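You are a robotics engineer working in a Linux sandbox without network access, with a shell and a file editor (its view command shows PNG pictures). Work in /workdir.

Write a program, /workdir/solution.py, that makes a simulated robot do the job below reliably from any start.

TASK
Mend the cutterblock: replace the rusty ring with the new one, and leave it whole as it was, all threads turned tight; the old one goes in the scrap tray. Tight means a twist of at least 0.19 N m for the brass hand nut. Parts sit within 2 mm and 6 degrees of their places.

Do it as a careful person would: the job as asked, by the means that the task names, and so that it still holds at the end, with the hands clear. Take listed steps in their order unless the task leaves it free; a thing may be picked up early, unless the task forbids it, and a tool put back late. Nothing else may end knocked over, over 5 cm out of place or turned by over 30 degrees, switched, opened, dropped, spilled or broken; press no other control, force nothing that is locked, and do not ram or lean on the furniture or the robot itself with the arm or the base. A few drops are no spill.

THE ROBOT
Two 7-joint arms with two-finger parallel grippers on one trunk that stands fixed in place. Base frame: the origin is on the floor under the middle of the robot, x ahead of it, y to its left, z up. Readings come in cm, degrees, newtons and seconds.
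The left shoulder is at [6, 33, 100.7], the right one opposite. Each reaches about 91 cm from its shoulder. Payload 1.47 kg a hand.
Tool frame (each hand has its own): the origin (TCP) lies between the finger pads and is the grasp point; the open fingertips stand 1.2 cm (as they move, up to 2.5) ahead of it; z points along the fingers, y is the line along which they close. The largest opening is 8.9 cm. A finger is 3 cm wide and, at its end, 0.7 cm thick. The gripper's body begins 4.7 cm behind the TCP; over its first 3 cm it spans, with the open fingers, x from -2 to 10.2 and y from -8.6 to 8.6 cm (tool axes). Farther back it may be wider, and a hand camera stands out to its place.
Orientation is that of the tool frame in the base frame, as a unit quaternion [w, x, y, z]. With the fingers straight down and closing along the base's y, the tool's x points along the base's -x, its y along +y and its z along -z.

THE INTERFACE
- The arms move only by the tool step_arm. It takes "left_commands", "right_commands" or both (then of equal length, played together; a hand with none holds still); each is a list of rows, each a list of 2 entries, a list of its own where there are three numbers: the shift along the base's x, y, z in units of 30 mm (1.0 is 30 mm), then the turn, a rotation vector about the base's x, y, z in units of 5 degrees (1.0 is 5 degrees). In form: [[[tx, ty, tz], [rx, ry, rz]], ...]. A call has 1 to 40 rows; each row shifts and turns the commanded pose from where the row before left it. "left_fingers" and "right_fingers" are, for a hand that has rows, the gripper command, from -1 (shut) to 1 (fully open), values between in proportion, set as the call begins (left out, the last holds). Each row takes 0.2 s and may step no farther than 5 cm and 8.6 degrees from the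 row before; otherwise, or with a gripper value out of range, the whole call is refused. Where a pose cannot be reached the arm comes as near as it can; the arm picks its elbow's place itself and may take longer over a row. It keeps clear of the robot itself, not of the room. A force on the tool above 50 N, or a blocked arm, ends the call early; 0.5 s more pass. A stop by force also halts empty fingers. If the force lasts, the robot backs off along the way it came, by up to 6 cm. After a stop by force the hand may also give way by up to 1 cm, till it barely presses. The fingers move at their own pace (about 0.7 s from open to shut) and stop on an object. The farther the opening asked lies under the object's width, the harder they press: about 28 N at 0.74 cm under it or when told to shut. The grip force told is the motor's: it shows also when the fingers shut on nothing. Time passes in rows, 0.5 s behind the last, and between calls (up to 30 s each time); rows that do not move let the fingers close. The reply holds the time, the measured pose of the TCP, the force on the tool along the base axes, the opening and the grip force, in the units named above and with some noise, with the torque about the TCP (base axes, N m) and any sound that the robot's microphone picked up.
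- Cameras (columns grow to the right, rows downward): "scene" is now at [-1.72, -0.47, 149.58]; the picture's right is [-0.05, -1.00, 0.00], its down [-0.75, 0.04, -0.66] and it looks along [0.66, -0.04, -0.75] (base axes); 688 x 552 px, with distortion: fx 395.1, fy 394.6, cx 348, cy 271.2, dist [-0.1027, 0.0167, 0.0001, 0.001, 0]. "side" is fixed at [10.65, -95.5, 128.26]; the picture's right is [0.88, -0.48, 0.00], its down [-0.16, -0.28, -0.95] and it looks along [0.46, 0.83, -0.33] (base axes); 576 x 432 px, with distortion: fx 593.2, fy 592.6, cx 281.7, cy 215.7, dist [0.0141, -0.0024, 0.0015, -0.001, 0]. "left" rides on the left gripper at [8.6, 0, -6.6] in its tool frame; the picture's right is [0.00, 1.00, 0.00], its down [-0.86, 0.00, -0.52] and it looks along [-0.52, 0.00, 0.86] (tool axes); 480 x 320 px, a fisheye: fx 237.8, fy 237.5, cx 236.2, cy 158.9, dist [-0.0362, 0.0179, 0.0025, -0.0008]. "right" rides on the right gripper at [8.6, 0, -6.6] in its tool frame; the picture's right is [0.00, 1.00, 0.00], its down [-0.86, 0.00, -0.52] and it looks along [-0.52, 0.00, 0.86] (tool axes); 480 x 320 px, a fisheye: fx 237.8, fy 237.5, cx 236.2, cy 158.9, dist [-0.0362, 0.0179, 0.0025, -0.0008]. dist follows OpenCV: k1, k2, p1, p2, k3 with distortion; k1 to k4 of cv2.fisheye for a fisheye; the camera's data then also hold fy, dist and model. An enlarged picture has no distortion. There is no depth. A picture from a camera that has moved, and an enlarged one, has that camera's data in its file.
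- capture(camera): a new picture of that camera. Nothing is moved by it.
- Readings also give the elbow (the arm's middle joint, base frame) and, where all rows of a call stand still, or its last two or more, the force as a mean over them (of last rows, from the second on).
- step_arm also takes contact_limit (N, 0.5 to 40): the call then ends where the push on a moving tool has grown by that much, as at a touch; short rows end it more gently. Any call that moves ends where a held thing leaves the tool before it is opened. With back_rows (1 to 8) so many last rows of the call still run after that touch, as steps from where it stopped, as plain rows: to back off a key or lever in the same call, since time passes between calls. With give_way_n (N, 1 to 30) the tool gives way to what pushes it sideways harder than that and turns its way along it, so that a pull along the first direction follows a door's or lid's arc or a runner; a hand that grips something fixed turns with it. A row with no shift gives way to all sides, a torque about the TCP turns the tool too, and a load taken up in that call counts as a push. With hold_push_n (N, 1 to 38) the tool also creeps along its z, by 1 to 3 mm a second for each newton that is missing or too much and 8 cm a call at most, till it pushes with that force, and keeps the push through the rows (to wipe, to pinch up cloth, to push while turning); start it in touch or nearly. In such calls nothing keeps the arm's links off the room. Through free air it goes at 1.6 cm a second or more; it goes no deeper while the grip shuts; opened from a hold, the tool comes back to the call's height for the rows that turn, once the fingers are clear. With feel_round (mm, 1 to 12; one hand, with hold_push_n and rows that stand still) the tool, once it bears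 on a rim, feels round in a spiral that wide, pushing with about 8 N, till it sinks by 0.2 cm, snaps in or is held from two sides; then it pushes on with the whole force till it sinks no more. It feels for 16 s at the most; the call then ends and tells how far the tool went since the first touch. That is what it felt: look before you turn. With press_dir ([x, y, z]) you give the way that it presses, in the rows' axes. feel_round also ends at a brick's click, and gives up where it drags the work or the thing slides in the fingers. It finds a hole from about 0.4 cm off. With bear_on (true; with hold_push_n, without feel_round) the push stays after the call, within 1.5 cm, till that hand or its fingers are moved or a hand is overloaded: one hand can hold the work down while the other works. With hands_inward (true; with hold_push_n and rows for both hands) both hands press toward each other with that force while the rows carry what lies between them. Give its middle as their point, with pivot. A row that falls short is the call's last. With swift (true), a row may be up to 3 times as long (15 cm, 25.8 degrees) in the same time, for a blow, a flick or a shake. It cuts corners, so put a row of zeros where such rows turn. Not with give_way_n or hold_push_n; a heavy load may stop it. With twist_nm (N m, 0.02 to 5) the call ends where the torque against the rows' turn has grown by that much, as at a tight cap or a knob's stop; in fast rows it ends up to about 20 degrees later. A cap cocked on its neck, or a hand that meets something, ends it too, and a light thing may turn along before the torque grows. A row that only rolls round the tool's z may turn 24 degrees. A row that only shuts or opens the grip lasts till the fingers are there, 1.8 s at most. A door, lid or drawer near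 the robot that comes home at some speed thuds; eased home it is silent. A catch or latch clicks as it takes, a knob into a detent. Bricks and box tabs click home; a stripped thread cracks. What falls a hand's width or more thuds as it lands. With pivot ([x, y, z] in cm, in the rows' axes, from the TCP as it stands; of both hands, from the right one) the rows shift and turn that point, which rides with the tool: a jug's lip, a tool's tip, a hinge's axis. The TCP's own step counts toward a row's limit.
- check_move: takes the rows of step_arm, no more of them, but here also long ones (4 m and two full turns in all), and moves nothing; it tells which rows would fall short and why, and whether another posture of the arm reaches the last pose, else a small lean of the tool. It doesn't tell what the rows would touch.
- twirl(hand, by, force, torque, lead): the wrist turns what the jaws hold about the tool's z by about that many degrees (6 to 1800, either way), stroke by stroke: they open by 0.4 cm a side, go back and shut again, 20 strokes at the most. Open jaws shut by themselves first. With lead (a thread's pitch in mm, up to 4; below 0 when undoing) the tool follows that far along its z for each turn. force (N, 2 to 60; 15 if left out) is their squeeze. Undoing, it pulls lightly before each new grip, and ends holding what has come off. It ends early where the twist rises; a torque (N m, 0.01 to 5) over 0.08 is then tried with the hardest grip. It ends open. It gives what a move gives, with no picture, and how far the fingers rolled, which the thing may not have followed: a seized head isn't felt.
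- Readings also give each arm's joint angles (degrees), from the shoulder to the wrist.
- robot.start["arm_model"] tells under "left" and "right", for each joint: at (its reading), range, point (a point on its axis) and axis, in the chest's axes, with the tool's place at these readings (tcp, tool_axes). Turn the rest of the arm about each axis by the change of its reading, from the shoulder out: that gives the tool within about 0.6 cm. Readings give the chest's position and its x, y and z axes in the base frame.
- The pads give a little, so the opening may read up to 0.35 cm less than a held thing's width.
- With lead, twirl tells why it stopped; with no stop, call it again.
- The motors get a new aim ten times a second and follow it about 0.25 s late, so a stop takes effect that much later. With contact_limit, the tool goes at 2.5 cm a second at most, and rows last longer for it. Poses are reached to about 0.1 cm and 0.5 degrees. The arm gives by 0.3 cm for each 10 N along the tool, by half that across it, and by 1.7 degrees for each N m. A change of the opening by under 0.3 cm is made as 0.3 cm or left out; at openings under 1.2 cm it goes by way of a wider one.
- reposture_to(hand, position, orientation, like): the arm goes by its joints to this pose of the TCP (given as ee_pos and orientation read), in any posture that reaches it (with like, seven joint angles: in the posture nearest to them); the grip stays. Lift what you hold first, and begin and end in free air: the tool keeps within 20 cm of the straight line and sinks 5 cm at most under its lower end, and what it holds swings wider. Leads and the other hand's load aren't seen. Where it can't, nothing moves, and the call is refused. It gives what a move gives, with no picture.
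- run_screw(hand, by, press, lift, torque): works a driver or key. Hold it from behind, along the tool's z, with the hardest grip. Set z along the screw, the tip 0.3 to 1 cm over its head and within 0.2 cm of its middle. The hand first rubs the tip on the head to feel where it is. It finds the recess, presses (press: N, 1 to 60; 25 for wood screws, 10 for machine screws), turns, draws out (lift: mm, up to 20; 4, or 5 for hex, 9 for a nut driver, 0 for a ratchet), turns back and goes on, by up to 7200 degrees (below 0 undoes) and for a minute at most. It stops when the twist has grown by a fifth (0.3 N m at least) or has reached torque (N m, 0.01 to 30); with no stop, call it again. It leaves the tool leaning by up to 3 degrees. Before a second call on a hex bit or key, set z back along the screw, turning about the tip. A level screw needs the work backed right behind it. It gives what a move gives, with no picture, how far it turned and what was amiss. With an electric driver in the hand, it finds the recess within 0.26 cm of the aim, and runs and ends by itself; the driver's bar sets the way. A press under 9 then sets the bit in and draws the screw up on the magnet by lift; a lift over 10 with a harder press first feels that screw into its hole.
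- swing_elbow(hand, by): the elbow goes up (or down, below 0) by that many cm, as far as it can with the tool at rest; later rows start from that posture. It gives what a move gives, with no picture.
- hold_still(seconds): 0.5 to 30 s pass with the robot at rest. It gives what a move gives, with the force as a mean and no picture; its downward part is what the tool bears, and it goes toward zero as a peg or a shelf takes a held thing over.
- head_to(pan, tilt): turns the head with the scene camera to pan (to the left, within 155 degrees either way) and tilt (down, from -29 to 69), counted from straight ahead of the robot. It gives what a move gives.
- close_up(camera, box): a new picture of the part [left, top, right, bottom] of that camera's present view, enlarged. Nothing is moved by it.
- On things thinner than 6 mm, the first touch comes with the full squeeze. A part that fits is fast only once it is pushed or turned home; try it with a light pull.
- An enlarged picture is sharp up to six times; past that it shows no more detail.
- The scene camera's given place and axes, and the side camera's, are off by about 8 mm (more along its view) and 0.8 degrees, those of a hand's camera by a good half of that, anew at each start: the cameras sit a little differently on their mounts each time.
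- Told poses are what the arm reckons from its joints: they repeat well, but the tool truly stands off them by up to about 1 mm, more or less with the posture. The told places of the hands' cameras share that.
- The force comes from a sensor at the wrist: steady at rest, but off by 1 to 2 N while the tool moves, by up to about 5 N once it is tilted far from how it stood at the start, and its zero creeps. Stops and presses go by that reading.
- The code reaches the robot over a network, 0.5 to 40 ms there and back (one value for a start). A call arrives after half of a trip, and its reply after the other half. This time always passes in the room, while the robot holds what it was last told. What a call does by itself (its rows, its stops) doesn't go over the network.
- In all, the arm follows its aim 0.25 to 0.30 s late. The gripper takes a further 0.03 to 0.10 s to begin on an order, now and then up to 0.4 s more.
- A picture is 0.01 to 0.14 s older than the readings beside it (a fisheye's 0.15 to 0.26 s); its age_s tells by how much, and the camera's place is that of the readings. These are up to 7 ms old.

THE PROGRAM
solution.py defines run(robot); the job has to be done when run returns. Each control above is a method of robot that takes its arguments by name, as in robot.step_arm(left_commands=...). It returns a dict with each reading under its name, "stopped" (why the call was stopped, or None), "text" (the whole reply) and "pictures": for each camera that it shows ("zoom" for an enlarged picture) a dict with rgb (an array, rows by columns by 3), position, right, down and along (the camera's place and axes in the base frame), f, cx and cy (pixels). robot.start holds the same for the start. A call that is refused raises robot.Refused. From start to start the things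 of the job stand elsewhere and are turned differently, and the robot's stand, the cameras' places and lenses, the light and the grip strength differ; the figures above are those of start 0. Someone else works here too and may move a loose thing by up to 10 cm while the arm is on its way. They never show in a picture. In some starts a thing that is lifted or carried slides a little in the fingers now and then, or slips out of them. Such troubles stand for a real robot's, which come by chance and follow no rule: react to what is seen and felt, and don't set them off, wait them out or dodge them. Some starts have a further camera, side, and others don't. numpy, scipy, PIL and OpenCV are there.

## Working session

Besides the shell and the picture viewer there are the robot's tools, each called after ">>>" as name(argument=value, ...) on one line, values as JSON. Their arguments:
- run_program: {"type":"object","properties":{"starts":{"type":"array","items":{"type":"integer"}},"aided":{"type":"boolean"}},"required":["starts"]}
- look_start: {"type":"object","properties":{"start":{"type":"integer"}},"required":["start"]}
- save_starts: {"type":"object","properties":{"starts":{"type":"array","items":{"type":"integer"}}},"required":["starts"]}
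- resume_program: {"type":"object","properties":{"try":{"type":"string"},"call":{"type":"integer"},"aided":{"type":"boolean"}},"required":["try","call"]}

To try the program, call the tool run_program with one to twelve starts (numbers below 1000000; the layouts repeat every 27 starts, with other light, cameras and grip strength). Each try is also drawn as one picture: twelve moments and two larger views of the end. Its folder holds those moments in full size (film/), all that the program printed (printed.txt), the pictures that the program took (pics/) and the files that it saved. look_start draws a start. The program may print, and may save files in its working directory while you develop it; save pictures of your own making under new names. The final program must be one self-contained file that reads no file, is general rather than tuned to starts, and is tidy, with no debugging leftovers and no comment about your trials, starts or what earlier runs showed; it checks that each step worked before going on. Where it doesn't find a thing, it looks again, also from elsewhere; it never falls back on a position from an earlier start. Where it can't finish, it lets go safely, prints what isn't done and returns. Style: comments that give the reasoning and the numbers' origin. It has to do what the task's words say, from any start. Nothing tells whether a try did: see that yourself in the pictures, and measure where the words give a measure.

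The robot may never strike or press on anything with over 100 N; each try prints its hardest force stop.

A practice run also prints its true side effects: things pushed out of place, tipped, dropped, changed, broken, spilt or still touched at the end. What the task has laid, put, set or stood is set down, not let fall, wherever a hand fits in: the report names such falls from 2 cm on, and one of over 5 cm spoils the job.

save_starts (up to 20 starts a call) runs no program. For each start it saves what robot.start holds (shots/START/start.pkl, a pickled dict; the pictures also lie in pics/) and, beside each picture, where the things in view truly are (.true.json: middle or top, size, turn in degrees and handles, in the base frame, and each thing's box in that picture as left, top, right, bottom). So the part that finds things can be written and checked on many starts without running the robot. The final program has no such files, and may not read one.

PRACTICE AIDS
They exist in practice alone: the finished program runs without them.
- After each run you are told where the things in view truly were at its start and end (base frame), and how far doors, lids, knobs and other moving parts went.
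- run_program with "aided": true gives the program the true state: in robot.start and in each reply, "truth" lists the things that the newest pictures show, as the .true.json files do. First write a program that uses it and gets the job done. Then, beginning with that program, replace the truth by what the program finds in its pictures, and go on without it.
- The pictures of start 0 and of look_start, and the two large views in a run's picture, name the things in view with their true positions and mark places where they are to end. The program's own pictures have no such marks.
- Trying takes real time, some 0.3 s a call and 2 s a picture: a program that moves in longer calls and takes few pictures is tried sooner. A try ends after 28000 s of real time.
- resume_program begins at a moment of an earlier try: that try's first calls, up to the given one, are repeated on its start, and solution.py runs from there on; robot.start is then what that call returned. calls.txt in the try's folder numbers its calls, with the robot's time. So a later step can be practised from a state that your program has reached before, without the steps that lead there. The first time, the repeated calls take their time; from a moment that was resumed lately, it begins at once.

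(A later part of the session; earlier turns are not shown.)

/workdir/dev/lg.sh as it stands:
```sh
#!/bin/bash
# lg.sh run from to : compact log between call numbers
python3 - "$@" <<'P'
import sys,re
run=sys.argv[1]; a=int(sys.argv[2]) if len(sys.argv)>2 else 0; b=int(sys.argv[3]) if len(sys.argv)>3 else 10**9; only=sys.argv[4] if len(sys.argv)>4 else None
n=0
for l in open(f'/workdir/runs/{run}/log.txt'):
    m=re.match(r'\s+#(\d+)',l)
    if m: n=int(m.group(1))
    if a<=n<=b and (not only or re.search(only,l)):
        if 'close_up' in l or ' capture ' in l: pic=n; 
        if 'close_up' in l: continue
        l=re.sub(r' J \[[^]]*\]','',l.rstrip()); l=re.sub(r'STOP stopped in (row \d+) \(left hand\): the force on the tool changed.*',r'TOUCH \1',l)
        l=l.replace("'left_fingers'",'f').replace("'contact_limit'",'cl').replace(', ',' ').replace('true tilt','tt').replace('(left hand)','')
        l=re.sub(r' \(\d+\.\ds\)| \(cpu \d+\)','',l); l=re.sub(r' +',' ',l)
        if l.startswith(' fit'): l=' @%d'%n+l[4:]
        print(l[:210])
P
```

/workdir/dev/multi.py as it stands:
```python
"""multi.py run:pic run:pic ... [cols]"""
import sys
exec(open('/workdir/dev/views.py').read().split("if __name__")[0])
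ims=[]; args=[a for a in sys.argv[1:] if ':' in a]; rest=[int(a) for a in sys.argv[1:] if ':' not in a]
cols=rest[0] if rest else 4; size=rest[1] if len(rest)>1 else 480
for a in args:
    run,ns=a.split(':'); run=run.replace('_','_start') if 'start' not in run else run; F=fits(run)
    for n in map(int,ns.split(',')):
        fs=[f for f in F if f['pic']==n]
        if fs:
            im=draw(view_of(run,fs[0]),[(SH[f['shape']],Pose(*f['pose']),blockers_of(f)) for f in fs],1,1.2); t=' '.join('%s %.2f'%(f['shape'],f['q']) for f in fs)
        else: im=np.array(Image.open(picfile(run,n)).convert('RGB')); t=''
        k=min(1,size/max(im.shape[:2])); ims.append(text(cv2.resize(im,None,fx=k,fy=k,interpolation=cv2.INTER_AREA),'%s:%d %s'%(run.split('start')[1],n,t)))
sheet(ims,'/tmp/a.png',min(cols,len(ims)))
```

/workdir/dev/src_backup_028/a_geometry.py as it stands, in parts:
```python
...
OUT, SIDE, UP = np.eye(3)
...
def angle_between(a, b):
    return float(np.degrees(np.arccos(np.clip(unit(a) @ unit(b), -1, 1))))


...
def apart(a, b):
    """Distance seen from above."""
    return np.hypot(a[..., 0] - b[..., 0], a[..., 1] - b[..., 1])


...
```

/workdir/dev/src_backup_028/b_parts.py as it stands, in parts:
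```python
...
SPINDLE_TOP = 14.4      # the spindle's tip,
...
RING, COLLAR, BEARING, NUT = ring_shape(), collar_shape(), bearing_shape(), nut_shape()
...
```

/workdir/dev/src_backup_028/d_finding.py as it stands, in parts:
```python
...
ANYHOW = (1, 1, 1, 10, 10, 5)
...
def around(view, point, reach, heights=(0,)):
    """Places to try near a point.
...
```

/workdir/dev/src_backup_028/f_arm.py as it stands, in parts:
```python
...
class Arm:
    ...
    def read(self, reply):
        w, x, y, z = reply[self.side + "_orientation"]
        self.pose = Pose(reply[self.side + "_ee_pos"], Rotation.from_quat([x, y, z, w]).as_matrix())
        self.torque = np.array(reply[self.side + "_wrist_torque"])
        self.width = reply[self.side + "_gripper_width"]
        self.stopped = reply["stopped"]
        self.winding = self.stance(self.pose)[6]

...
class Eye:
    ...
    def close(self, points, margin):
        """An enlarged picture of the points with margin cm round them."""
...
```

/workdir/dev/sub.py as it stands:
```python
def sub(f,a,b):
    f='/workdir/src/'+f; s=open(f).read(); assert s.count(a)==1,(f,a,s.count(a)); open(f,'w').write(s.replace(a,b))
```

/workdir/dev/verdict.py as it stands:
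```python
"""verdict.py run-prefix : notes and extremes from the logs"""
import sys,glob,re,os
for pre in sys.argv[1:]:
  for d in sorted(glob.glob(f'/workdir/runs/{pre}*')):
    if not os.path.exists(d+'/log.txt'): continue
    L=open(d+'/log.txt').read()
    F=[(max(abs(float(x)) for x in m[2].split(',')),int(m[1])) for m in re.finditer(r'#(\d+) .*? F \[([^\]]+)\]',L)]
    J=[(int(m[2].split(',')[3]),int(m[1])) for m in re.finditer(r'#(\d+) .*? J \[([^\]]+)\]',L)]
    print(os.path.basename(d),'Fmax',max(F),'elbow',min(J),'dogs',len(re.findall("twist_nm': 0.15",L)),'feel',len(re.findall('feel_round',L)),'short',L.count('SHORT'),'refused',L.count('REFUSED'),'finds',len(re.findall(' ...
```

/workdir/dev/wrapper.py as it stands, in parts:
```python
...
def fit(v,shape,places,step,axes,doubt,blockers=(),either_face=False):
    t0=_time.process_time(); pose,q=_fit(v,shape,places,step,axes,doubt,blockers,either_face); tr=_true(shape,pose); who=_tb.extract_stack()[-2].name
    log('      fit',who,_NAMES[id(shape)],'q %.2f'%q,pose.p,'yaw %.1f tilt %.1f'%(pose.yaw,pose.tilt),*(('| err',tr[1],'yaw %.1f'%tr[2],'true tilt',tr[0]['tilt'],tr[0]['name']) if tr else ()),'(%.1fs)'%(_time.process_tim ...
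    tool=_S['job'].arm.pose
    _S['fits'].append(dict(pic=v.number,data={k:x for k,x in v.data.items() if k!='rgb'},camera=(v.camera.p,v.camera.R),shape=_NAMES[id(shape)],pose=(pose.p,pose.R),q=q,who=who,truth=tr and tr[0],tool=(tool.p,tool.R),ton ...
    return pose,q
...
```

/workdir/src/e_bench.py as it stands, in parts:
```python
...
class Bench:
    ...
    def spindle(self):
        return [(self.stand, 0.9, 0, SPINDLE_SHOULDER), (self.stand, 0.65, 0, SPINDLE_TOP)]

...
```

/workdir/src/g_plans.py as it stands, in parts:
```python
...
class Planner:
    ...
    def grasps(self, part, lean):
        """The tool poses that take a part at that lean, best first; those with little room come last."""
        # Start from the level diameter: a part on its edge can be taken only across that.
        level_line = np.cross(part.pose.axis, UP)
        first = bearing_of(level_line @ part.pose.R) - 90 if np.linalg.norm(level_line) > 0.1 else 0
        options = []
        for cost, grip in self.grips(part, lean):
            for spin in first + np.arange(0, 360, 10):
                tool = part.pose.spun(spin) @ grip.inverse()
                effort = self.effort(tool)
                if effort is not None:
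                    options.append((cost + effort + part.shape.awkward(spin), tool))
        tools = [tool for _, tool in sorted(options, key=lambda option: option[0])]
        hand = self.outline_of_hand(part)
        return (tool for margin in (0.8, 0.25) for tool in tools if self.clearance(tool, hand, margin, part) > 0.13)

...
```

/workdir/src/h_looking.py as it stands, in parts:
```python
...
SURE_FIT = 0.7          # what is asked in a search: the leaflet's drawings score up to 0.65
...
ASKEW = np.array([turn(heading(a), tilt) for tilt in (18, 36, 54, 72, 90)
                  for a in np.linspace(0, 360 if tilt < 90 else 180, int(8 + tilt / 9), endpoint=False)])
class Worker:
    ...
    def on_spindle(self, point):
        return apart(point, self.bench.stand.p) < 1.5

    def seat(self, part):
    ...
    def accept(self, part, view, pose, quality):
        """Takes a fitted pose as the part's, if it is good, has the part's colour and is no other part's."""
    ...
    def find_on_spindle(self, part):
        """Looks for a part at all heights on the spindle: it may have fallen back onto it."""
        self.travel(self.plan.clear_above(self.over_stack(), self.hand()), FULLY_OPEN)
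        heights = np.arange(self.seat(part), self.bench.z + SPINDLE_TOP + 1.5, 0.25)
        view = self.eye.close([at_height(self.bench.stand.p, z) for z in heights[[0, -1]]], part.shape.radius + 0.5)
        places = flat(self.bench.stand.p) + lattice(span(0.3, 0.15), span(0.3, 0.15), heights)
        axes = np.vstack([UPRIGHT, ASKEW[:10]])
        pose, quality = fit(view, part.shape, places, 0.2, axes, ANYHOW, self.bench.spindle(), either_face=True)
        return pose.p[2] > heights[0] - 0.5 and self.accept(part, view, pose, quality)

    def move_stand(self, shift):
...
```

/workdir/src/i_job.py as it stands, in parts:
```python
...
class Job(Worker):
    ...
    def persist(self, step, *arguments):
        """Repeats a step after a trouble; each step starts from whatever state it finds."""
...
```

>>> run_program(starts=[110,111,112,113,114,115,116,117,118,119,120,121], aided=true)

```text
start 110: the program ran to its end; ended at 657 s after 407 calls; force stops 0; side effects: none; picture: runs/036_start110/film.png
truly, at the start (base frame, cm): ring middle [69.5, 12.0, 77.1], turned -70.0 degrees; ring middle [69.5, 12.0, 78.5], turned -50.0 degrees; ring middle [69.5, 12.0, 79.9], turned -30.0 degrees; ring middle [69.5, 12.0, 81.3], turned -10.0 degrees; ring middle [55.3, 2.1, 74.9], turned -127.0 degrees; ring middle [69.5, 12.0, 84.1], turned 30.0 degrees; top collar middle [69.5, 12.0, 85.2], turned 50.0 degrees; guide bearing middle [69.5, 12.0, 86.5], turned -90.0 degrees; brass hand nut middle [69.5, 12.0, 88.1], turned -90.0 degrees; rusty ring middle [69.5, 12.0, 82.7], turned 10.0 degrees; scrap tray top [62.5, -14.2, 74.4], turned -127.0 degrees; scrap tray middle [62.5, -14.2, 75.2], turned -127.0 degrees; setting stand middle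 [69.5, 12.0, 81.2], turned -90.0 degrees
truly, at the end (base frame, cm): ring middle [69.5, 12.0, 77.1], turned -71.0 degrees; ring middle [69.5, 12.0, 78.5], turned -50.0 degrees; ring middle [69.5, 12.0, 79.9], turned -29.0 degrees; ring middle [69.5, 12.0, 81.3], turned -9.0 degrees; ring middle [69.5, 12.0, 82.7], turned -170.0 degrees; ring middle [69.5, 12.0, 84.1], turned -151.0 degrees; top collar middle [69.5, 12.0, 85.2], turned 49.0 degrees; guide bearing middle [69.5, 12.0, 86.5], turned -91.0 degrees; brass hand nut middle [69.5, 12.0, 88.2], turned 159.0 degrees; rusty ring middle [62.4, -13.7, 75.3], turned -30.0 degrees; scrap tray top [62.5, -14.2, 74.4], turned -127.0 degrees; grooved post middle [58.5, -60.5, 82.3], turned -90.0 degrees; setting stand middle [69.5, 12.0, 81.2], turned -90.0 degrees
[93 148s] DROP nut [66.48, 27.62, 84.54] 0.0
[93 148s] Trying again: the nut slipped out of the fingers
[179 278s] DROP rusty ring [66.06, -2.51, 86.95] 0.0
[179 278s] Trying again: the rusty ring slipped out of the fingers
[225 350s] DROP new ring [69.54, 11.97, 91.92] 0.0
[225 350s] Trying again: the new ring slipped out of the fingers
[262 412s] DROP ring [68.74, 22.98, 88.7] 0.0
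[262 412s] Trying again: the ring slipped out of the fingers
[407 657s] The cutterblock is mended.
calls 407 robot 657 s real 821 s cpu 81 s

start 111: the program ran to its end; ended at 715 s after 439 calls; force stops 0; side effects: none; picture: runs/036_start111/film.png
truly, at the start (base frame, cm): ring middle [74.5, 27.0, 77.1], turned -70.0 degrees; ring middle [74.5, 27.0, 78.5], turned -50.0 degrees; ring middle [74.5, 27.0, 79.9], turned -30.0 degrees; ring middle [74.5, 27.0, 81.3], turned -10.0 degrees; ring middle [60.5, 10.8, 74.9], turned 100.0 degrees; ring middle [74.5, 27.0, 84.1], turned 30.0 degrees; top collar middle [74.5, 27.0, 85.2], turned 50.0 degrees; guide bearing middle [74.5, 27.0, 86.5], turned -90.0 degrees; brass hand nut middle [74.5, 27.0, 88.1], turned -90.0 degrees; rusty ring middle [74.5, 27.0, 82.7], turned 10.0 degrees; scrap tray top [77.3, -3.0, 74.4], turned -110.0 degrees; scrap tray middle [77.3, -3.0, 75.2], turned -110.0 degrees
truly, at the end (base frame, cm): ring middle [74.5, 27.0, 77.1], turned -70.0 degrees; ring middle [74.5, 27.0, 78.5], turned -50.0 degrees; ring middle [74.5, 27.0, 79.9], turned -30.0 degrees; ring middle [74.5, 27.0, 81.3], turned -10.0 degrees; ring middle [74.5, 27.0, 82.7], turned -171.0 degrees; ring middle [74.5, 27.0, 84.1], turned 29.0 degrees; top collar middle [74.5, 27.0, 85.2], turned 48.0 degrees; guide bearing middle [74.5, 27.0, 86.5], turned -91.0 degrees; brass hand nut middle [74.5, 27.0, 88.2], turned 51.0 degrees; rusty ring middle [77.1, -2.6, 75.3], turned -7.0 degrees; scrap tray top [77.3, -3.0, 74.4], turned -110.0 degrees; setting stand middle [74.5, 27.0, 81.2], turned -90.0 degrees; grooved post middle [63.5, -45.5, 82.3], turned -90.0 degrees; grooved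 post middle [63.5, -50.5, 82.3], turned 0.0 degrees
[198 316s] DROP new ring [66.56, 17.75, 86.1] 0.0
[198 316s] Trying again: the new ring slipped out of the fingers
[220 352s] DROP new ring [74.71, 27.01, 91.9] 0.0
[220 352s] Trying again: the new ring slipped out of the fingers
[280 447s] DROP ring [74.45, 27.02, 91.89] 0.0
[280 447s] Trying again: the ring slipped out of the fingers
[301 476s] DROP ring [74.47, 26.99, 90.48] 1.56
[301 476s] Trying again: the ring slipped out of the fingers
[439 715s] The cutterblock is mended.
calls 439 robot 715 s real 920 s cpu 93 s

start 112: the program ran to its end; ended at 590 s after 375 calls; force stops 0; side effects: none; picture: runs/036_start112/film.png
truly, at the start (base frame, cm): ring middle [69.5, 17.0, 77.1], turned -70.0 degrees; ring middle [69.5, 17.0, 78.5], turned -50.0 degrees; ring middle [69.5, 17.0, 79.9], turned -30.0 degrees; ring middle [69.5, 17.0, 81.3], turned -10.0 degrees; ring middle [58.2, 5.5, 74.9], turned 14.0 degrees; ring middle [69.5, 17.0, 84.1], turned 30.0 degrees; top collar middle [69.5, 17.0, 85.2], turned 50.0 degrees; guide bearing middle [69.5, 17.0, 86.5], turned -90.0 degrees; brass hand nut middle [69.5, 17.0, 88.1], turned -90.0 degrees; rusty ring middle [69.5, 17.0, 82.7], turned 10.0 degrees; scrap tray top [68.9, -12.8, 74.4], turned -98.0 degrees
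truly, at the end (base frame, cm): ring middle [69.5, 17.0, 77.1], turned -70.0 degrees; ring middle [69.5, 17.0, 78.5], turned -49.0 degrees; ring middle [69.5, 17.0, 79.9], turned -28.0 degrees; ring middle [69.5, 17.0, 81.3], turned -8.0 degrees; ring middle [69.5, 17.0, 82.7], turned 11.0 degrees; ring middle [69.5, 17.0, 84.1], turned 30.0 degrees; top collar middle [69.5, 17.0, 85.2], turned 50.0 degrees; guide bearing middle [69.5, 17.0, 86.5], turned -74.0 degrees; brass hand nut middle [69.5, 17.0, 88.2], turned 41.0 degrees; rusty ring middle [68.5, -12.7, 75.3], turned -16.0 degrees; scrap tray top [68.9, -12.8, 74.4], turned -98.0 degrees; setting stand middle [69.5, 17.0, 81.2], turned -90.0 degrees; grooved post middle [58.5, -55.5, 82.3], turned -90.0 degrees; grooved post middle [58.5, -60.5, 82.3], turned 0.0 degrees
[117 182s] DROP bearing [56.04, 30.56, 78.46] 0.0
[117 182s] Trying again: the bearing slipped out of the fingers
[164 248s] DROP ring [65.96, 49.0, 80.51] 0.0
[164 248s] Trying again: the ring slipped out of the fingers
[213 326s] DROP new ring [69.74, 17.25, 91.96] 0.0
[213 326s] Trying again: the new ring slipped out of the fingers
[375 590s] The cutterblock is mended.
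calls 375 robot 590 s real 761 s cpu 66 s

start 113: the program ran to its end; ended at 681 s after 420 calls; force stops 0; side effects: none; picture: runs/036_start113/film.png
truly, at the start (base frame, cm): ring middle [69.5, 17.0, 77.1], turned -70.0 degrees; ring middle [69.5, 17.0, 78.5], turned -50.0 degrees; ring middle [69.5, 17.0, 79.9], turned -30.0 degrees; ring middle [69.5, 17.0, 81.3], turned -10.0 degrees; ring middle [58.4, 2.9, 74.9], turned -33.0 degrees; ring middle [69.5, 17.0, 84.1], turned 30.0 degrees; top collar middle [69.5, 17.0, 85.2], turned 50.0 degrees; guide bearing middle [69.5, 17.0, 86.5], turned -90.0 degrees; brass hand nut middle [69.5, 17.0, 88.1], turned -90.0 degrees; rusty ring middle [69.5, 17.0, 82.7], turned 10.0 degrees; scrap tray top [70.4, -2.2, 74.4], turned -100.0 degrees
truly, at the end (base frame, cm): ring middle [69.5, 17.0, 77.1], turned -70.0 degrees; ring middle [69.5, 17.0, 78.5], turned -50.0 degrees; ring middle [69.5, 17.0, 79.9], turned -31.0 degrees; ring middle [69.5, 17.0, 81.3], turned -12.0 degrees; ring middle [69.5, 17.0, 82.7], turned 8.0 degrees; ring middle [69.5, 17.0, 84.1], turned 28.0 degrees; top collar middle [69.5, 17.0, 85.2], turned 47.0 degrees; guide bearing middle [69.5, 17.0, 86.5], turned -93.0 degrees; brass hand nut middle [69.5, 17.0, 88.2], turned 53.0 degrees; rusty ring middle [70.3, -2.1, 75.3], turned -9.0 degrees; scrap tray top [70.4, -2.2, 74.4], turned -100.0 degrees; setting stand middle [69.5, 17.0, 81.2], turned -90.0 degrees; grooved post middle [58.5, -55.5, 82.3], turned -90.0 degrees; grooved post middle [58.5, -60.5, 82.3], turned 0.0 degrees
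[206 324s] DROP new ring [69.58, 17.02, 91.98] 0.0
[206 324s] Trying again: the new ring slipped out of the fingers
[225 352s] DROP new ring [69.68, 17.0, 92.05] 0.0
[225 352s] Trying again: the new ring slipped out of the fingers
[242 377s] DROP new ring [69.65, 17.0, 91.85] 0.0
[242 377s] Trying again: the new ring slipped out of the fingers
[259 402s] DROP new ring [69.54, 17.04, 91.92] 0.0
[259 402s] Trying again: the new ring slipped out of the fingers
[420 681s] The cutterblock is mended.
calls 420 robot 681 s real 904 s cpu 90 s

start 114: the program ran to its end; ended at 653 s after 403 calls; force stops 0; side effects: none; picture: runs/036_start114/film.png
truly, at the start (base frame, cm): ring middle [69.5, 12.0, 77.1], turned -70.0 degrees; ring middle [69.5, 12.0, 78.5], turned -50.0 degrees; ring middle [69.5, 12.0, 79.9], turned -30.0 degrees; ring middle [69.5, 12.0, 81.3], turned -10.0 degrees; ring middle [55.5, 3.3, 74.9], turned 155.0 degrees; ring middle [69.5, 12.0, 84.1], turned 30.0 degrees; top collar middle [69.5, 12.0, 85.2], turned 50.0 degrees; guide bearing middle [69.5, 12.0, 86.5], turned -90.0 degrees; brass hand nut middle [69.5, 12.0, 88.1], turned -90.0 degrees; rusty ring middle [69.5, 12.0, 82.7], turned 10.0 degrees; scrap tray top [65.8, -20.8, 74.4], turned -79.0 degrees; setting stand middle [69.5, 12.0, 81.2], turned -90.0 degrees
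truly, at the end (base frame, cm): ring middle [69.5, 12.0, 77.1], turned -71.0 degrees; ring middle [69.5, 12.0, 78.5], turned -50.0 degrees; ring middle [69.5, 12.0, 79.9], turned -30.0 degrees; ring middle [69.5, 12.0, 81.3], turned -10.0 degrees; ring middle [69.5, 12.0, 82.7], turned -170.0 degrees; ring middle [69.5, 12.0, 84.1], turned 29.0 degrees; top collar middle [69.5, 12.0, 85.2], turned 48.0 degrees; guide bearing middle [69.5, 12.0, 86.5], turned -86.0 degrees; brass hand nut middle [69.5, 12.0, 88.2], turned 128.0 degrees; rusty ring middle [65.8, -20.5, 75.3], turned -22.0 degrees; scrap tray top [65.8, -20.8, 74.4], turned -79.0 degrees; grooved post middle [58.5, -60.5, 82.3], turned -90.0 degrees; setting stand middle [69.5, 12.0, 81.2], turned -90.0 degrees
[203 312s] DROP new ring [69.5, 11.99, 91.93] 0.0
[203 312s] Trying again: the new ring slipped out of the fingers
[240 370s] DROP ring [63.97, 14.77, 91.57] 0.0
[240 370s] Trying again: the ring slipped out of the fingers
[262 407s] DROP ring [69.67, 11.95, 91.85] 0.0
[262 407s] Trying again: the ring slipped out of the fingers
[403 652s] The cutterblock is mended.
calls 403 robot 652 s real 850 s cpu 80 s

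start 115: the program ran to its end; ended at 580 s after 366 calls; force stops 0; side effects: none; picture: runs/036_start115/film.png
truly, at the start (base frame, cm): ring middle [69.5, 22.0, 77.1], turned -70.0 degrees; ring middle [69.5, 22.0, 78.5], turned -50.0 degrees; ring middle [69.5, 22.0, 79.9], turned -30.0 degrees; ring middle [69.5, 22.0, 81.3], turned -10.0 degrees; ring middle [61.0, 5.2, 74.9], turned -21.0 degrees; ring middle [69.5, 22.0, 84.1], turned 30.0 degrees; top collar middle [69.5, 22.0, 85.2], turned 50.0 degrees; guide bearing middle [69.5, 22.0, 86.5], turned -90.0 degrees; brass hand nut middle [69.5, 22.0, 88.1], turned -90.0 degrees; rusty ring middle [69.5, 22.0, 82.7], turned 10.0 degrees; scrap tray top [65.2, -8.7, 74.4], turned -112.0 degrees; scrap tray middle [65.2, -8.7, 75.2], turned -112.0 degrees
truly, at the end (base frame, cm): ring middle [69.5, 22.0, 77.1], turned -70.0 degrees; ring middle [69.5, 22.0, 78.5], turned -50.0 degrees; ring middle [69.5, 22.0, 79.9], turned -30.0 degrees; ring middle [69.5, 22.0, 81.3], turned -11.0 degrees; ring middle [69.5, 22.0, 82.7], turned 9.0 degrees; ring middle [69.5, 22.0, 84.1], turned 28.0 degrees; top collar middle [69.5, 22.0, 85.2], turned 48.0 degrees; guide bearing middle [69.5, 22.0, 86.5], turned -90.0 degrees; brass hand nut middle [69.5, 22.0, 88.2], turned -111.0 degrees; rusty ring middle [65.1, -8.5, 75.3], turned -15.0 degrees; scrap tray top [65.2, -8.7, 74.4], turned -112.0 degrees; setting stand middle [69.5, 22.0, 81.2], turned -90.0 degrees; grooved post middle [58.5, -50.5, 82.3], turned -90.0 degrees; grooved post middle [58.5, -55.5, 82.3], turned 0.0 degrees; grooved post middle [58.5, -60.5, 82.3], turned 90.0 degrees
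[91 143s] DROP nut [69.48, 21.94, 92.68] 0.0
[91 143s] Trying again: the nut slipped out of the fingers
[366 580s] The cutterblock is mended.
calls 366 robot 580 s real 746 s cpu 61 s

start 116: the program ran to its end; ended at 717 s after 435 calls; force stops 0; side effects: none; picture: runs/036_start116/film.png
truly, at the start (base frame, cm): ring middle [69.5, 17.0, 77.1], turned -70.0 degrees; ring middle [69.5, 17.0, 78.5], turned -50.0 degrees; ring middle [69.5, 17.0, 79.9], turned -30.0 degrees; ring middle [69.5, 17.0, 81.3], turned -10.0 degrees; ring middle [55.6, 7.3, 74.9], turned 27.0 degrees; ring middle [69.5, 17.0, 84.1], turned 30.0 degrees; top collar middle [69.5, 17.0, 85.2], turned 50.0 degrees; guide bearing middle [69.5, 17.0, 86.5], turned -90.0 degrees; brass hand nut middle [69.5, 17.0, 88.1], turned -90.0 degrees; rusty ring middle [69.5, 17.0, 82.7], turned 10.0 degrees; scrap tray top [70.4, -5.0, 74.4], turned -166.0 degrees
truly, at the end (base frame, cm): ring middle [69.5, 17.0, 77.1], turned -69.0 degrees; ring middle [69.5, 17.0, 78.5], turned -49.0 degrees; ring middle [69.5, 17.0, 79.9], turned -28.0 degrees; ring middle [69.5, 17.0, 81.3], turned -7.0 degrees; ring middle [69.5, 17.0, 82.7], turned 12.0 degrees; ring middle [69.5, 17.0, 84.1], turned 31.0 degrees; top collar middle [69.5, 17.0, 85.2], turned -130.0 degrees; guide bearing middle [69.5, 17.0, 86.5], turned -77.0 degrees; brass hand nut middle [69.5, 17.0, 88.2], turned -16.0 degrees; rusty ring middle [70.4, -5.0, 75.3], turned -71.0 degrees; scrap tray top [70.4, -5.0, 74.4], turned -166.0 degrees; setting stand middle [69.5, 17.0, 81.2], turned -90.0 degrees; grooved post middle [58.5, -55.5, 82.3], turned -90.0 degrees; grooved post middle [58.5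, -60.5, 82.3], turned 0.0 degrees
[116 186s] DROP bearing [56.5, 29.94, 82.63] 0.0
[116 186s] Trying again: the bearing slipped out of the fingers
[158 248s] DROP ring [65.54, 49.93, 82.49] 0.0
[158 248s] Trying again: the ring slipped out of the fingers
[210 330s] DROP new ring [69.53, 16.96, 92.01] 0.0
[210 330s] Trying again: the new ring slipped out of the fingers
[224 350s] Trying again: the new ring slipped out of the fingers
[243 378s] DROP new ring [69.59, 17.04, 91.84] 0.0
[243 378s] Trying again: the new ring slipped out of the fingers
[298 470s] Trying again: the collar slipped out of the fingers
[435 717s] The cutterblock is mended.
calls 435 robot 717 s real 930 s cpu 95 s

start 117: the program ran to its end; ended at 676 s after 432 calls; force stops 0; side effects: none; picture: runs/036_start117/film.png
truly, at the start (base frame, cm): ring middle [69.5, 7.0, 77.1], turned -70.0 degrees; ring middle [69.5, 7.0, 78.5], turned -50.0 degrees; ring middle [69.5, 7.0, 79.9], turned -30.0 degrees; ring middle [69.5, 7.0, 81.3], turned -10.0 degrees; ring middle [62.9, -7.0, 74.9], turned 66.0 degrees; ring middle [69.5, 7.0, 84.1], turned 30.0 degrees; top collar middle [69.5, 7.0, 85.2], turned 50.0 degrees; guide bearing middle [69.5, 7.0, 86.5], turned -90.0 degrees; brass hand nut middle [69.5, 7.0, 88.1], turned -90.0 degrees; rusty ring middle [69.5, 7.0, 82.7], turned 10.0 degrees; scrap tray top [69.8, -22.8, 74.4], turned -65.0 degrees; scrap tray middle [69.8, -22.8, 75.2], turned -65.0 degrees; setting stand middle [69.5, 7.0, 81.2], turned -90.0 degrees
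truly, at the end (base frame, cm): ring middle [69.5, 7.0, 77.1], turned -69.0 degrees; ring middle [69.5, 7.0, 78.5], turned -49.0 degrees; ring middle [69.5, 7.0, 79.9], turned -28.0 degrees; ring middle [69.5, 7.0, 81.3], turned -8.0 degrees; ring middle [69.5, 7.0, 82.7], turned 11.0 degrees; ring middle [69.5, 7.0, 84.1], turned 31.0 degrees; top collar middle [69.5, 7.0, 85.2], turned 51.0 degrees; guide bearing middle [69.5, 7.0, 86.5], turned -89.0 degrees; brass hand nut middle [69.5, 7.0, 88.2], turned 125.0 degrees; rusty ring middle [69.9, -23.0, 75.3], turned -22.0 degrees; scrap tray top [69.8, -22.8, 74.4], turned -65.0 degrees
[153 235s] DROP ring [63.96, 9.88, 91.62] 0.0
[153 235s] Trying again: the ring slipped out of the fingers
[202 307s] DROP new ring [66.1, -0.47, 88.88] 0.0
[202 307s] Trying again: the new ring slipped out of the fingers
[274 425s] DROP ring [69.72, 6.77, 87.01] 4.59
[274 425s] Trying again: the ring slipped out of the fingers
[291 448s] DROP ring [69.5, 6.84, 92.04] 0.0
[291 448s] Trying again: the ring slipped out of the fingers
[432 676s] The cutterblock is mended.
calls 432 robot 676 s real 873 s cpu 86 s

start 118: the program ran to its end; ended at 345 s after 180 calls; force stops 0; side effects: none; picture: runs/036_start118/film.png
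truly, at the start (base frame, cm): ring middle [69.5, 22.0, 77.1], turned -70.0 degrees; ring middle [69.5, 22.0, 78.5], turned -50.0 degrees; ring middle [69.5, 22.0, 79.9], turned -30.0 degrees; ring middle [69.5, 22.0, 81.3], turned -10.0 degrees; ring middle [82.1, 8.6, 74.9], turned -108.0 degrees; ring middle [69.5, 22.0, 84.1], turned 30.0 degrees; top collar middle [69.5, 22.0, 85.2], turned 50.0 degrees; guide bearing middle [69.5, 22.0, 86.5], turned -90.0 degrees; brass hand nut middle [69.5, 22.0, 88.1], turned -90.0 degrees; rusty ring middle [69.5, 22.0, 82.7], turned 10.0 degrees; scrap tray top [66.3, 2.9, 74.4], turned -99.0 degrees
truly, at the end (base frame, cm): ring middle [69.5, 22.0, 77.1], turned -70.0 degrees; ring middle [69.5, 22.0, 78.5], turned -50.0 degrees; ring middle [69.5, 22.0, 79.9], turned -30.0 degrees; ring middle [69.5, 22.0, 81.3], turned -10.0 degrees; ring middle [82.1, 8.6, 74.9], turned -108.0 degrees; ring middle [69.5, 22.0, 84.1], turned 30.0 degrees; top collar middle [69.5, 22.0, 85.2], turned 50.0 degrees; guide bearing middle [69.5, 22.0, 86.5], turned -90.0 degrees; brass hand nut middle [70.3, 23.3, 88.7], turned 62.0 degrees; rusty ring middle [69.5, 22.0, 82.7], turned 10.0 degrees; scrap tray top [66.3, 2.9, 74.4], turned -99.0 degrees; setting stand middle [69.5, 22.0, 81.2], turned -90.0 degrees; grooved post middle [58.5, -50.5, 82.3], turned -90.0 degrees; grooved post middle [58.5, -55.5, 82.3], turned 0.0 degrees; grooved post middle [58.5, -60.5, 82.3], turned 90.0 degrees
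[91 146s] Trying again: the nut slipped out of the fingers
[178 340s] Stopped: the nut is nowhere to be seen on the bench
[180 345s] Not done: take the cutterblock apart; lay the rusty ring in the scrap tray; put the new ring and the other parts on; tighten the nut
calls 180 robot 345 s real 502 s cpu 100 s

start 119: the program ran to its end; ended at 732 s after 469 calls; force stops 0; side effects: none; picture: runs/036_start119/film.png
truly, at the start (base frame, cm): ring middle [69.5, 12.0, 77.1], turned -70.0 degrees; ring middle [69.5, 12.0, 78.5], turned -50.0 degrees; ring middle [69.5, 12.0, 79.9], turned -30.0 degrees; ring middle [69.5, 12.0, 81.3], turned -10.0 degrees; ring middle [69.0, 0.0, 74.9], turned 84.0 degrees; ring middle [69.5, 12.0, 84.1], turned 30.0 degrees; top collar middle [69.5, 12.0, 85.2], turned 50.0 degrees; guide bearing middle [69.5, 12.0, 86.5], turned -90.0 degrees; brass hand nut middle [69.5, 12.0, 88.1], turned -90.0 degrees; rusty ring middle [69.5, 12.0, 82.7], turned 10.0 degrees; scrap tray top [69.7, -18.2, 74.4], turned -82.0 degrees; setting stand middle [69.5, 12.0, 81.2], turned -90.0 degrees
truly, at the end (base frame, cm): ring middle [69.5, 12.0, 77.1], turned -70.0 degrees; ring middle [69.5, 12.0, 78.5], turned -51.0 degrees; ring middle [69.5, 12.0, 79.9], turned -32.0 degrees; ring middle [69.5, 12.0, 81.3], turned -12.0 degrees; ring middle [69.5, 12.0, 82.7], turned 9.0 degrees; ring middle [69.5, 12.0, 84.1], turned 30.0 degrees; top collar middle [69.5, 12.0, 85.2], turned 50.0 degrees; guide bearing middle [69.5, 12.0, 86.5], turned -67.0 degrees; brass hand nut middle [69.5, 12.0, 88.2], turned -111.0 degrees; rusty ring middle [69.5, -18.4, 75.3], turned -19.0 degrees; scrap tray top [69.7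, -18.2, 74.4], turned -82.0 degrees; grooved post middle [58.5, -60.5, 82.3], turned -90.0 degrees; setting stand middle [69.5, 12.0, 81.2], turned -90.0 degrees
[91 144s] Trying again: the nut slipped out of the fingers
[117 176s] DROP nut [68.97, 16.38, 92.34] 0.0
[117 176s] Trying again: the nut slipped out of the fingers
[271 414s] DROP collar [69.64, 11.75, 92.11] 0.0
[271 414s] Trying again: the collar slipped out of the fingers
[288 436s] DROP collar [69.58, 11.83, 92.35] 0.0
[288 436s] Trying again: the collar slipped out of the fingers
[307 461s] DROP collar [69.47, 11.94, 92.16] 0.0
[307 461s] Trying again: the collar slipped out of the fingers
[347 535s] Trying again: the bearing slipped out of the fingers
[469 732s] The cutterblock is mended.
calls 469 robot 732 s real 964 s cpu 88 s

start 120: the program ran to its end; ended at 693 s after 427 calls; force stops 0; side effects: none; picture: runs/036_start120/film.png
truly, at the start (base frame, cm): ring middle [69.5, 27.0, 77.1], turned -70.0 degrees; ring middle [69.5, 27.0, 78.5], turned -50.0 degrees; ring middle [69.5, 27.0, 79.9], turned -30.0 degrees; ring middle [69.5, 27.0, 81.3], turned -10.0 degrees; ring middle [55.5, 21.5, 74.9], turned -46.0 degrees; ring middle [69.5, 27.0, 84.1], turned 30.0 degrees; top collar middle [69.5, 27.0, 85.2], turned 50.0 degrees; guide bearing middle [69.5, 27.0, 86.5], turned -90.0 degrees; brass hand nut middle [69.5, 27.0, 88.1], turned -90.0 degrees; rusty ring middle [69.5, 27.0, 82.7], turned 10.0 degrees; scrap tray top [64.9, -2.0, 74.4], turned -69.0 degrees; setting stand middle [69.5, 27.0, 81.2], turned -90.0 degrees; scrap tray middle [64.9, -2.0, 75.2], turned -69.0 degrees
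truly, at the end (base frame, cm): ring middle [69.5, 27.0, 77.1], turned -70.0 degrees; ring middle [69.5, 27.0, 78.5], turned -51.0 degrees; ring middle [69.5, 27.0, 79.9], turned -32.0 degrees; ring middle [69.5, 27.0, 81.3], turned -12.0 degrees; ring middle [69.5, 27.0, 82.7], turned 9.0 degrees; ring middle [69.5, 27.0, 84.1], turned 30.0 degrees; top collar middle [69.5, 27.0, 85.2], turned -130.0 degrees; guide bearing middle [69.5, 27.0, 86.5], turned -89.0 degrees; brass hand nut middle [69.5, 27.0, 88.2], turned 43.0 degrees; rusty ring middle [64.8, -1.9, 75.3], turned -37.0 degrees; scrap tray top [64.9, -2.0, 74.4], turned -69.0 degrees; setting stand middle [69.5, 27.0, 81.2], turned -90.0 degrees; grooved post middle [58.5, -45.5, 82.3], turned -90.0 degrees; grooved post middle [58.5, -50.5, 82.3], turned 0.0 degrees; grooved post middle [58.5, -55.5, 82.3], turned 90.0 degrees; grooved post middle [58.5, -60.5, 82.3], turned -180.0 degrees
[131 201s] DROP collar [66.83, 21.94, 91.68] 0.0
[131 201s] Trying again: the collar slipped out of the fingers
[182 276s] DROP rusty ring [68.34, 18.9, 90.53] 0.0
[182 276s] Trying again: the rusty ring slipped out of the fingers
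[206 324s] DROP rusty ring [68.75, 17.21, 79.0] 0.0
[206 324s] Trying again: the rusty ring slipped out of the fingers
[284 452s] DROP ring [69.73, 26.82, 92.01] 0.0
[284 452s] Trying again: the ring slipped out of the fingers
[427 693s] The cutterblock is mended.
calls 427 robot 693 s real 873 s cpu 100 s

start 121: the program ran to its end; ended at 643 s after 394 calls; force stops 0; side effects: none; picture: runs/036_start121/film.png
truly, at the start (base frame, cm): ring middle [69.5, 17.0, 77.1], turned -70.0 degrees; ring middle [69.5, 17.0, 78.5], turned -50.0 degrees; ring middle [69.5, 17.0, 79.9], turned -30.0 degrees; ring middle [69.5, 17.0, 81.3], turned -10.0 degrees; ring middle [54.5, 5.0, 74.9], turned -166.0 degrees; ring middle [69.5, 17.0, 84.1], turned 30.0 degrees; top collar middle [69.5, 17.0, 85.2], turned 50.0 degrees; guide bearing middle [69.5, 17.0, 86.5], turned -90.0 degrees; brass hand nut middle [69.5, 17.0, 88.1], turned -90.0 degrees; rusty ring middle [69.5, 17.0, 82.7], turned 10.0 degrees; scrap tray top [62.4, -7.6, 74.4], turned -95.0 degrees; scrap tray middle [62.4, -7.6, 75.2], turned -95.0 degrees; setting stand middle [69.5, 17.0, 81.2], turned -90.0 degrees
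truly, at the end (base frame, cm): ring middle [69.5, 17.0, 77.1], turned -69.0 degrees; ring middle [69.5, 17.0, 78.5], turned -49.0 degrees; ring middle [69.5, 17.0, 79.9], turned -28.0 degrees; ring middle [69.5, 17.0, 81.3], turned -7.0 degrees; ring middle [69.5, 17.0, 82.7], turned -168.0 degrees; ring middle [69.5, 17.0, 84.1], turned 31.0 degrees; top collar middle [69.5, 17.0, 85.2], turned 50.0 degrees; guide bearing middle [69.5, 17.0, 86.5], turned -89.0 degrees; brass hand nut middle [69.5, 17.0, 88.2], turned 43.0 degrees; rusty ring middle [62.3, -7.2, 75.3], turned -55.0 degrees; scrap tray top [62.4, -7.6, 74.4], turned -95.0 degrees; setting stand middle [69.5, 17.0, 81.2], turned -90.0 degrees; grooved post middle [58.5, -55.5, 82.3], turned -90.0 degrees; grooved post middle [58.5, -60.5, 82.3], turned 0.0 degrees
[93 153s] DROP nut [67.46, 27.78, 87.81] 0.0
[93 153s] Trying again: the nut slipped out of the fingers
[159 247s] DROP ring [56.46, 46.99, 79.07] 0.0
[159 247s] Trying again: the ring slipped out of the fingers
[185 289s] DROP rusty ring [62.59, -7.34, 81.35] 0.0
[185 289s] Trying again: the rusty ring slipped out of the fingers
[271 428s] DROP collar [69.69, 17.22, 92.19] 0.0
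[271 428s] Trying again: the collar slipped out of the fingers
[394 642s] The cutterblock is mended.
calls 394 robot 642 s real 892 s cpu 79 s
```

```bash
cd /workdir && bash dev/lg.sh 036_start118 86 110 | cut -c1-200; bash dev/lg.sh 036_start118 110 180 'fit' | cut -c1-200 | tail -8; python3 dev/multi.py 036_118:96,178 2 600; python3 dev/verdict.py 036; python3 dev/stats.py 036 | grep -v LOW
```

```text
 @86 inspect nut q 0.95 [69.6 22.07 89.41] yaw -118.9 tilt 0.1 | err [0.1 0.07 0.06] yaw 0.1 tt 0 brass hand nut
 #87 138s 2 [69.63 22.03 91.13] F [-0.1 -0.3 0.0] T [0.04 -0.02 0.0] w 5.48
 #88 140s 1 {f: -1.0} [69.63 22.03 91.13] F [-0.3 -0.4 0.1] T [0.04 -0.03 0.01] w 4.2
 #89 143s 12 [69.59 21.92 91.25] F [0.8 -2.8 -0.9] T [-0.06 -0.02 0.01] w 4.2
 #90 145s 9 {cl: 6} [69.59 22.13 92.27] F [0.0 -0.1 -1.3] T [0.02 0.01 0.0] w 4.2
 #91 146s 3 {cl: 12} [69.6 22.09 93.79] F [0.1 -0.1 -0.2] T [0.01 0.03 0.0] w 0.64 STOP stopped in row 3 : the held thing left the tool; the commanded pose is now the measured one
!!!! Trying again: the nut slipped out of the fingers
BACK_OFF
 #92 147s 1 {f: 0.24} [69.6 22.08 93.79] F [0.0 -0.3 -0.3] T [0.04 0.01 0.0] w 5.44
 #93 148s 1 {cl: 12} [69.6 22.08 93.79] F [0.0 0.0 0.1] T [0.0 0.0 0.0] w 5.44
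PARK nut
FIND nut
 #94 150s 6 {f: 1.0} [69.58 22.09 93.08] F [0.0 -0.5 0.2] T [0.07 0.0 0.01] w 8.84
 @96 find_on_spindle nut q 0.26 [69.13 22.4 88.69] yaw 33.3 tilt 21.6 | err [-0.74 -0.36 -0.24] yaw -1.7 tt 35 brass hand nut
 #97 155s 12 {f: 1.0} [69.22 22.63 101.04] F [0.1 -0.2 0.1] T [0.01 0.01 0.0] w 8.84
 #99 capture left []
 @101 examine nut q 0.05 [70.53 21.56 73.49] yaw -0.0 tilt 0.2 | err [ 0.73 -1.14 -15.46] yaw -5.0 tt 35 brass hand nut
 @101 examine nut q 0.17 [71.97 24.3 76.78] yaw 85.3 tilt 89.9 | err [ 1.92 1.62 -11.92] yaw -9.7 tt 35 brass hand nut
 @103 examine nut q 0.26 [101.91 -1.91 73.28] yaw -26.7 tilt 174.4 | err [ 32.09 -24.61 -15.17] yaw -1.7 tt 35 brass hand nut
 @103 examine nut q 0.47 [98.69 -1.62 71.77] yaw -46.9 tilt 122.2 | err [ 29.1 -24.28 -16.79] yaw 8.1 tt 35 brass hand nut
 #105 173s 22 [71.43 25.52 90.7] F [0.0 0.1 0.1] T [-0.02 0.01 0.0] w 8.84
 @107 examine nut q 0.09 [70.41 22.29 75.98] yaw 19.0 tilt 3.1 | err [ 0.4 -1.11 -12.97] yaw -5.0 tt 33 brass hand nut
 @107 examine nut q 0.10 [70.75 23.48 76.43] yaw 15.6 tilt 52.9 | err [ 0.81 0.27 -12.42] yaw -8.4 tt 33 brass hand nut
 #109 182s 18 [71.49 25.52 89.53] F [0.0 -0.2 -0.3] T [0.02 0.0 0.0] w 8.84
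 @163 examine nut q 0.47 [72.17 27.69 72.94] yaw 8.5 tilt 57.8 | err [ 1.87 4.61 -15.9 ] yaw 6.5 tt 33 brass hand nut
 @168 examine nut q 0.28 [106.59 34.37 75.33] yaw 6.6 tilt 6.6 | err [ 36.32 11.08 -13.62] yaw 4.6 tt 33 brass hand nut
 @168 examine nut q 0.56 [110.49 36.37 74.43] yaw 8.0 tilt 90.4 | err [ 40.22 12.82 -14.27] yaw 6.0 tt 33 brass hand nut
 @173 examine nut q 0.11 [73.63 74.09 76.1 ] yaw -3.2 tilt 179.5 | err [ 3.33 50.79 -12.35] yaw -5.2 tt 33 brass hand nut
 @173 examine nut q 0.25 [73.68 73.23 75. ] yaw 4.6 tilt 77.1 | err [ 3.38 49.68 -13.75] yaw 2.6 tt 33 brass hand nut
 @175 examine nut q 0.21 [116.92 73.36 74.1 ] yaw -7.1 tilt 179.5 | err [ 46.62 50.06 -14.35] yaw -9.1 tt 33 brass hand nut
 @175 examine nut q 0.28 [112.35 74.54 75.51] yaw 5.4 tilt 78.2 | err [ 42.05 50.99 -13.24] yaw 3.4 tt 33 brass hand nut
 @178 find_on_spindle nut q 0.28 [70.11 23. 89.68] yaw -5.8 tilt 153.5 | err [-0.17 -0.41 1.2 ] yaw -7.8 tt 33 brass hand nut
036_start110 Fmax (4.6, 50) elbow (52, 200) dogs 2 feel 1 short 0 refused 0 finds 5
036_start111 Fmax (5.5, 424) elbow (38, 227) dogs 0 feel 1 short 0 refused 0 finds 5
036_start112 Fmax (5.1, 51) elbow (47, 193) dogs 1 feel 2 short 0 refused 0 finds 4
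036_start113 Fmax (5.1, 367) elbow (52, 186) dogs 0 feel 1 short 0 refused 0 finds 5
036_start114 Fmax (6.5, 326) elbow (39, 217) dogs 2 feel 2 short 0 refused 0 finds 4
036_start115 Fmax (4.1, 336) elbow (58, 6) dogs 0 feel 1 short 0 refused 0 finds 2
036_start116 Fmax (5.0, 333) elbow (58, 23) dogs 4 feel 2 short 0 refused 0 finds 8
036_start117 Fmax (4.9, 389) elbow (42, 186) dogs 2 feel 1 short 0 refused 0 finds 5
036_start118 Fmax (4.5, 46) elbow (38, 120) dogs 0 feel 0 short 0 refused 0 finds 2
036_start119 Fmax (4.5, 109) elbow (41, 285) dogs 4 feel 1 short 0 refused 0 finds 7
036_start120 Fmax (4.1, 410) elbow (44, 197) dogs 2 feel 1 short 0 refused 0 finds 6
036_start121 Fmax (5.8, 295) elbow (47, 282) dogs 4 feel 0 short 0 refused 0 finds 5
WRONG 036_start116 32 examine ring q 0.59 [12.14 -9.82 -4.01] tilt 119/0 dy -9.7
WRONG 036_start117 207 find_on_spindle ring q 0.57 [-0.14 -0.14  0.62] tilt 31/0 dy 6.0
WRONG 036_start118 118 examine nut q 0.55 [ 19.87   1.1  -10.42] tilt 54/33 dy 0.0
WRONG 036_start118 131 examine nut q 0.53 [ 30.33 -29.15 -18.47] tilt 49/33 dy 0.0
WRONG 036_start118 138 examine nut q 0.60 [ 22.6  -24.98  -9.74] tilt 54/33 dy 0.0
WRONG 036_start118 168 examine nut q 0.56 [ 40.22  12.82 -14.27] tilt 90/33 dy 0.0
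WRONG 036_start120 190 find_on_spindle ring q 0.78 [ 0.11 -0.16  0.03] tilt 5/0 dy 0.1
examine          bearing  n=  3 q min 0.94 med 0.98 max err [0.1  0.15 0.16 0.65 0.  ]
examine          collar   n=  3 q min 0.80 med 0.83 max err [ 0.17  0.12  0.09  0.55 63.28]
examine          nut      n=  3 q min 0.99 med 0.99 max err [0.12 0.24 0.13 0.84 0.26]
examine          ring     n= 36 q min 0.81 med 0.87 max err [0.23 0.37 0.2  1.58 1.2 ]
find_on_spindle  collar   n=  4 q min 0.80 med 0.86 max err [ 0.03  0.14  0.06  0.32 71.96]
find_on_spindle  nut      n=  2 q min 0.96 med 0.96 max err [0.04 0.14 0.01 0.21 0.17]
find_on_spindle  ring     n= 20 q min 0.69 med 0.76 max err [0.14 0.26 0.1  3.36 0.93]
inspect          bearing  n= 34 q min 0.94 med 0.97 max err [0.14 0.22 0.09 0.43 0.  ]
inspect          collar   n= 38 q min 0.72 med 0.86 max err [ 0.16  0.21  0.11  0.48 71.99]
inspect          nut      n=189 q min 0.86 med 0.96 max err [0.14 0.25 0.15 0.38 0.97]
inspect          ring     n=104 q min 0.65 med 0.83 max err [0.16 0.24 0.1  2.64 1.06]
measure_base     bearing  n= 11 q min 0.97 med 0.97 max err [0.13 0.2  0.06 0.   0.  ]
measure_base     collar   n= 11 q min 0.69 med 0.77 max err [ 0.14  0.2   0.06  0.   54.19]
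measure_base     ring     n= 75 q min 0.62 med 0.79 max err [0.17 0.28 0.06 0.   0.83]
measure_grip     bearing  n= 21 q min 0.93 med 0.95 max err [0.11 0.19 0.1  0.47 0.  ]
measure_grip     collar   n= 23 q min 0.77 med 0.87 max err [ 0.12  0.19  0.11  0.84 70.85]
measure_grip     nut      n= 21 q min 0.88 med 0.94 max err [0.09 0.22 0.1  0.71 0.74]
measure_grip     ring     n= 64 q min 0.67 med 0.84 max err [0.19 0.2  0.12 0.87 1.  ]
measure_stand    nut      n= 48 q min 0.90 med 0.96 max err [1.   0.9  1.19 0.   0.62]
```

View /tmp/a.png

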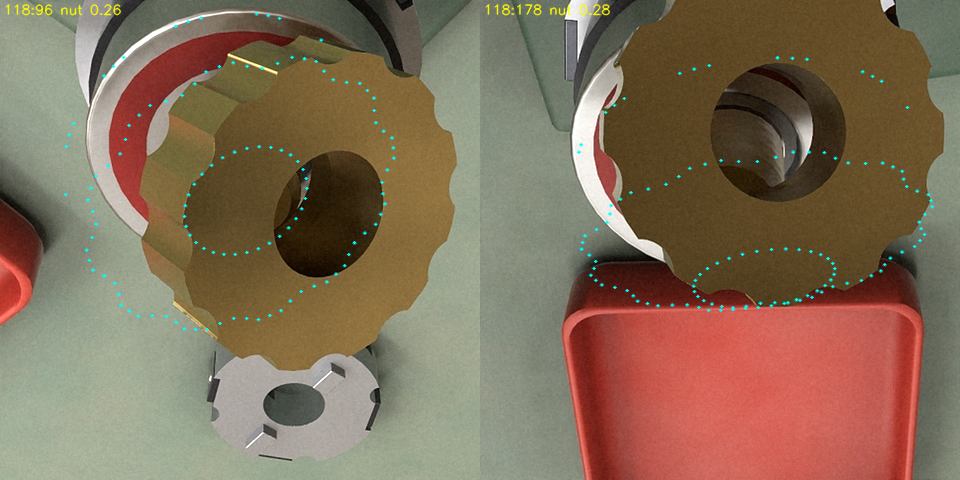

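```bash
cd /workdir && cat > /tmp/ed.py <<'E'
exec(open('/workdir/dev/sub.py').read())
sub('h_looking.py','''        return apart(point, self.bench.stand.p) < 1.5
''','''        return apart(point, self.bench.stand.p) < RING.radius
''')
sub('h_looking.py','''        """Looks for a part at all heights on the spindle: it may have fallen back onto it."""''',
'''        """Looks for a part that may have fallen back: at all heights on the spindle, then askew on its tip."""''')
sub('h_looking.py','''        return pose.p[2] > heights[0] - 0.5 and self.accept(part, view, pose, quality)
''','''        if pose.p[2] > heights[0] - 0.5 and self.accept(part, view, pose, quality):
            return True
        tip = self.bench.stand.p + UP * SPINDLE_TOP
        view = self.eye.close(tip, part.shape.radius + 2)
        places, step = around(view, tip, 3, (-0.2, 1.0))
        pose, quality = fit(view, part.shape, places, step, ASKEW, ANYHOW, self.bench.spindle(), either_face=True)
        return quality > SURE_FIT and self.on_spindle(pose.p) and self.accept(part, view, pose, quality)
''')
sub('g_plans.py','''        # Start from the level diameter: a part on its edge can be taken only across that.
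''','''        # The hand comes straight down, so on a tilted part the jaws have to close along its level diameter.
''')
sub('g_plans.py','''                if effort is not None:
                    options.append((cost + effort''','''                if effort is not None and abs(angle_between(tool.R[:, 1], UP) - 90) < 12:
                    options.append((cost + effort''')
E
python3 /tmp/ed.py; ls runs/036_start118/state*; cat > dev/e_nut.py <<'E'
def experiment(job):
    nut=job.args[0]; job.nut_height=88.4; nut.pose=None; nut.last_seen=job.arm.pose.p
    job.persist(job.park,nut)
E
grep -n "^== state" runs/036_start118/log.txt; python3 dev/build.py dev/e_nut.py 036_start118 32
```

```text
runs/036_start118/state_000.bin
runs/036_start118/state_002.bin
runs/036_start118/state_032.bin
runs/036_start118/state_178.bin
runs/036_start118/state_180.bin
1:== state 0
4:== state 2
38:== state 32
196:== state 178
200:== state 180
2027 lines
```

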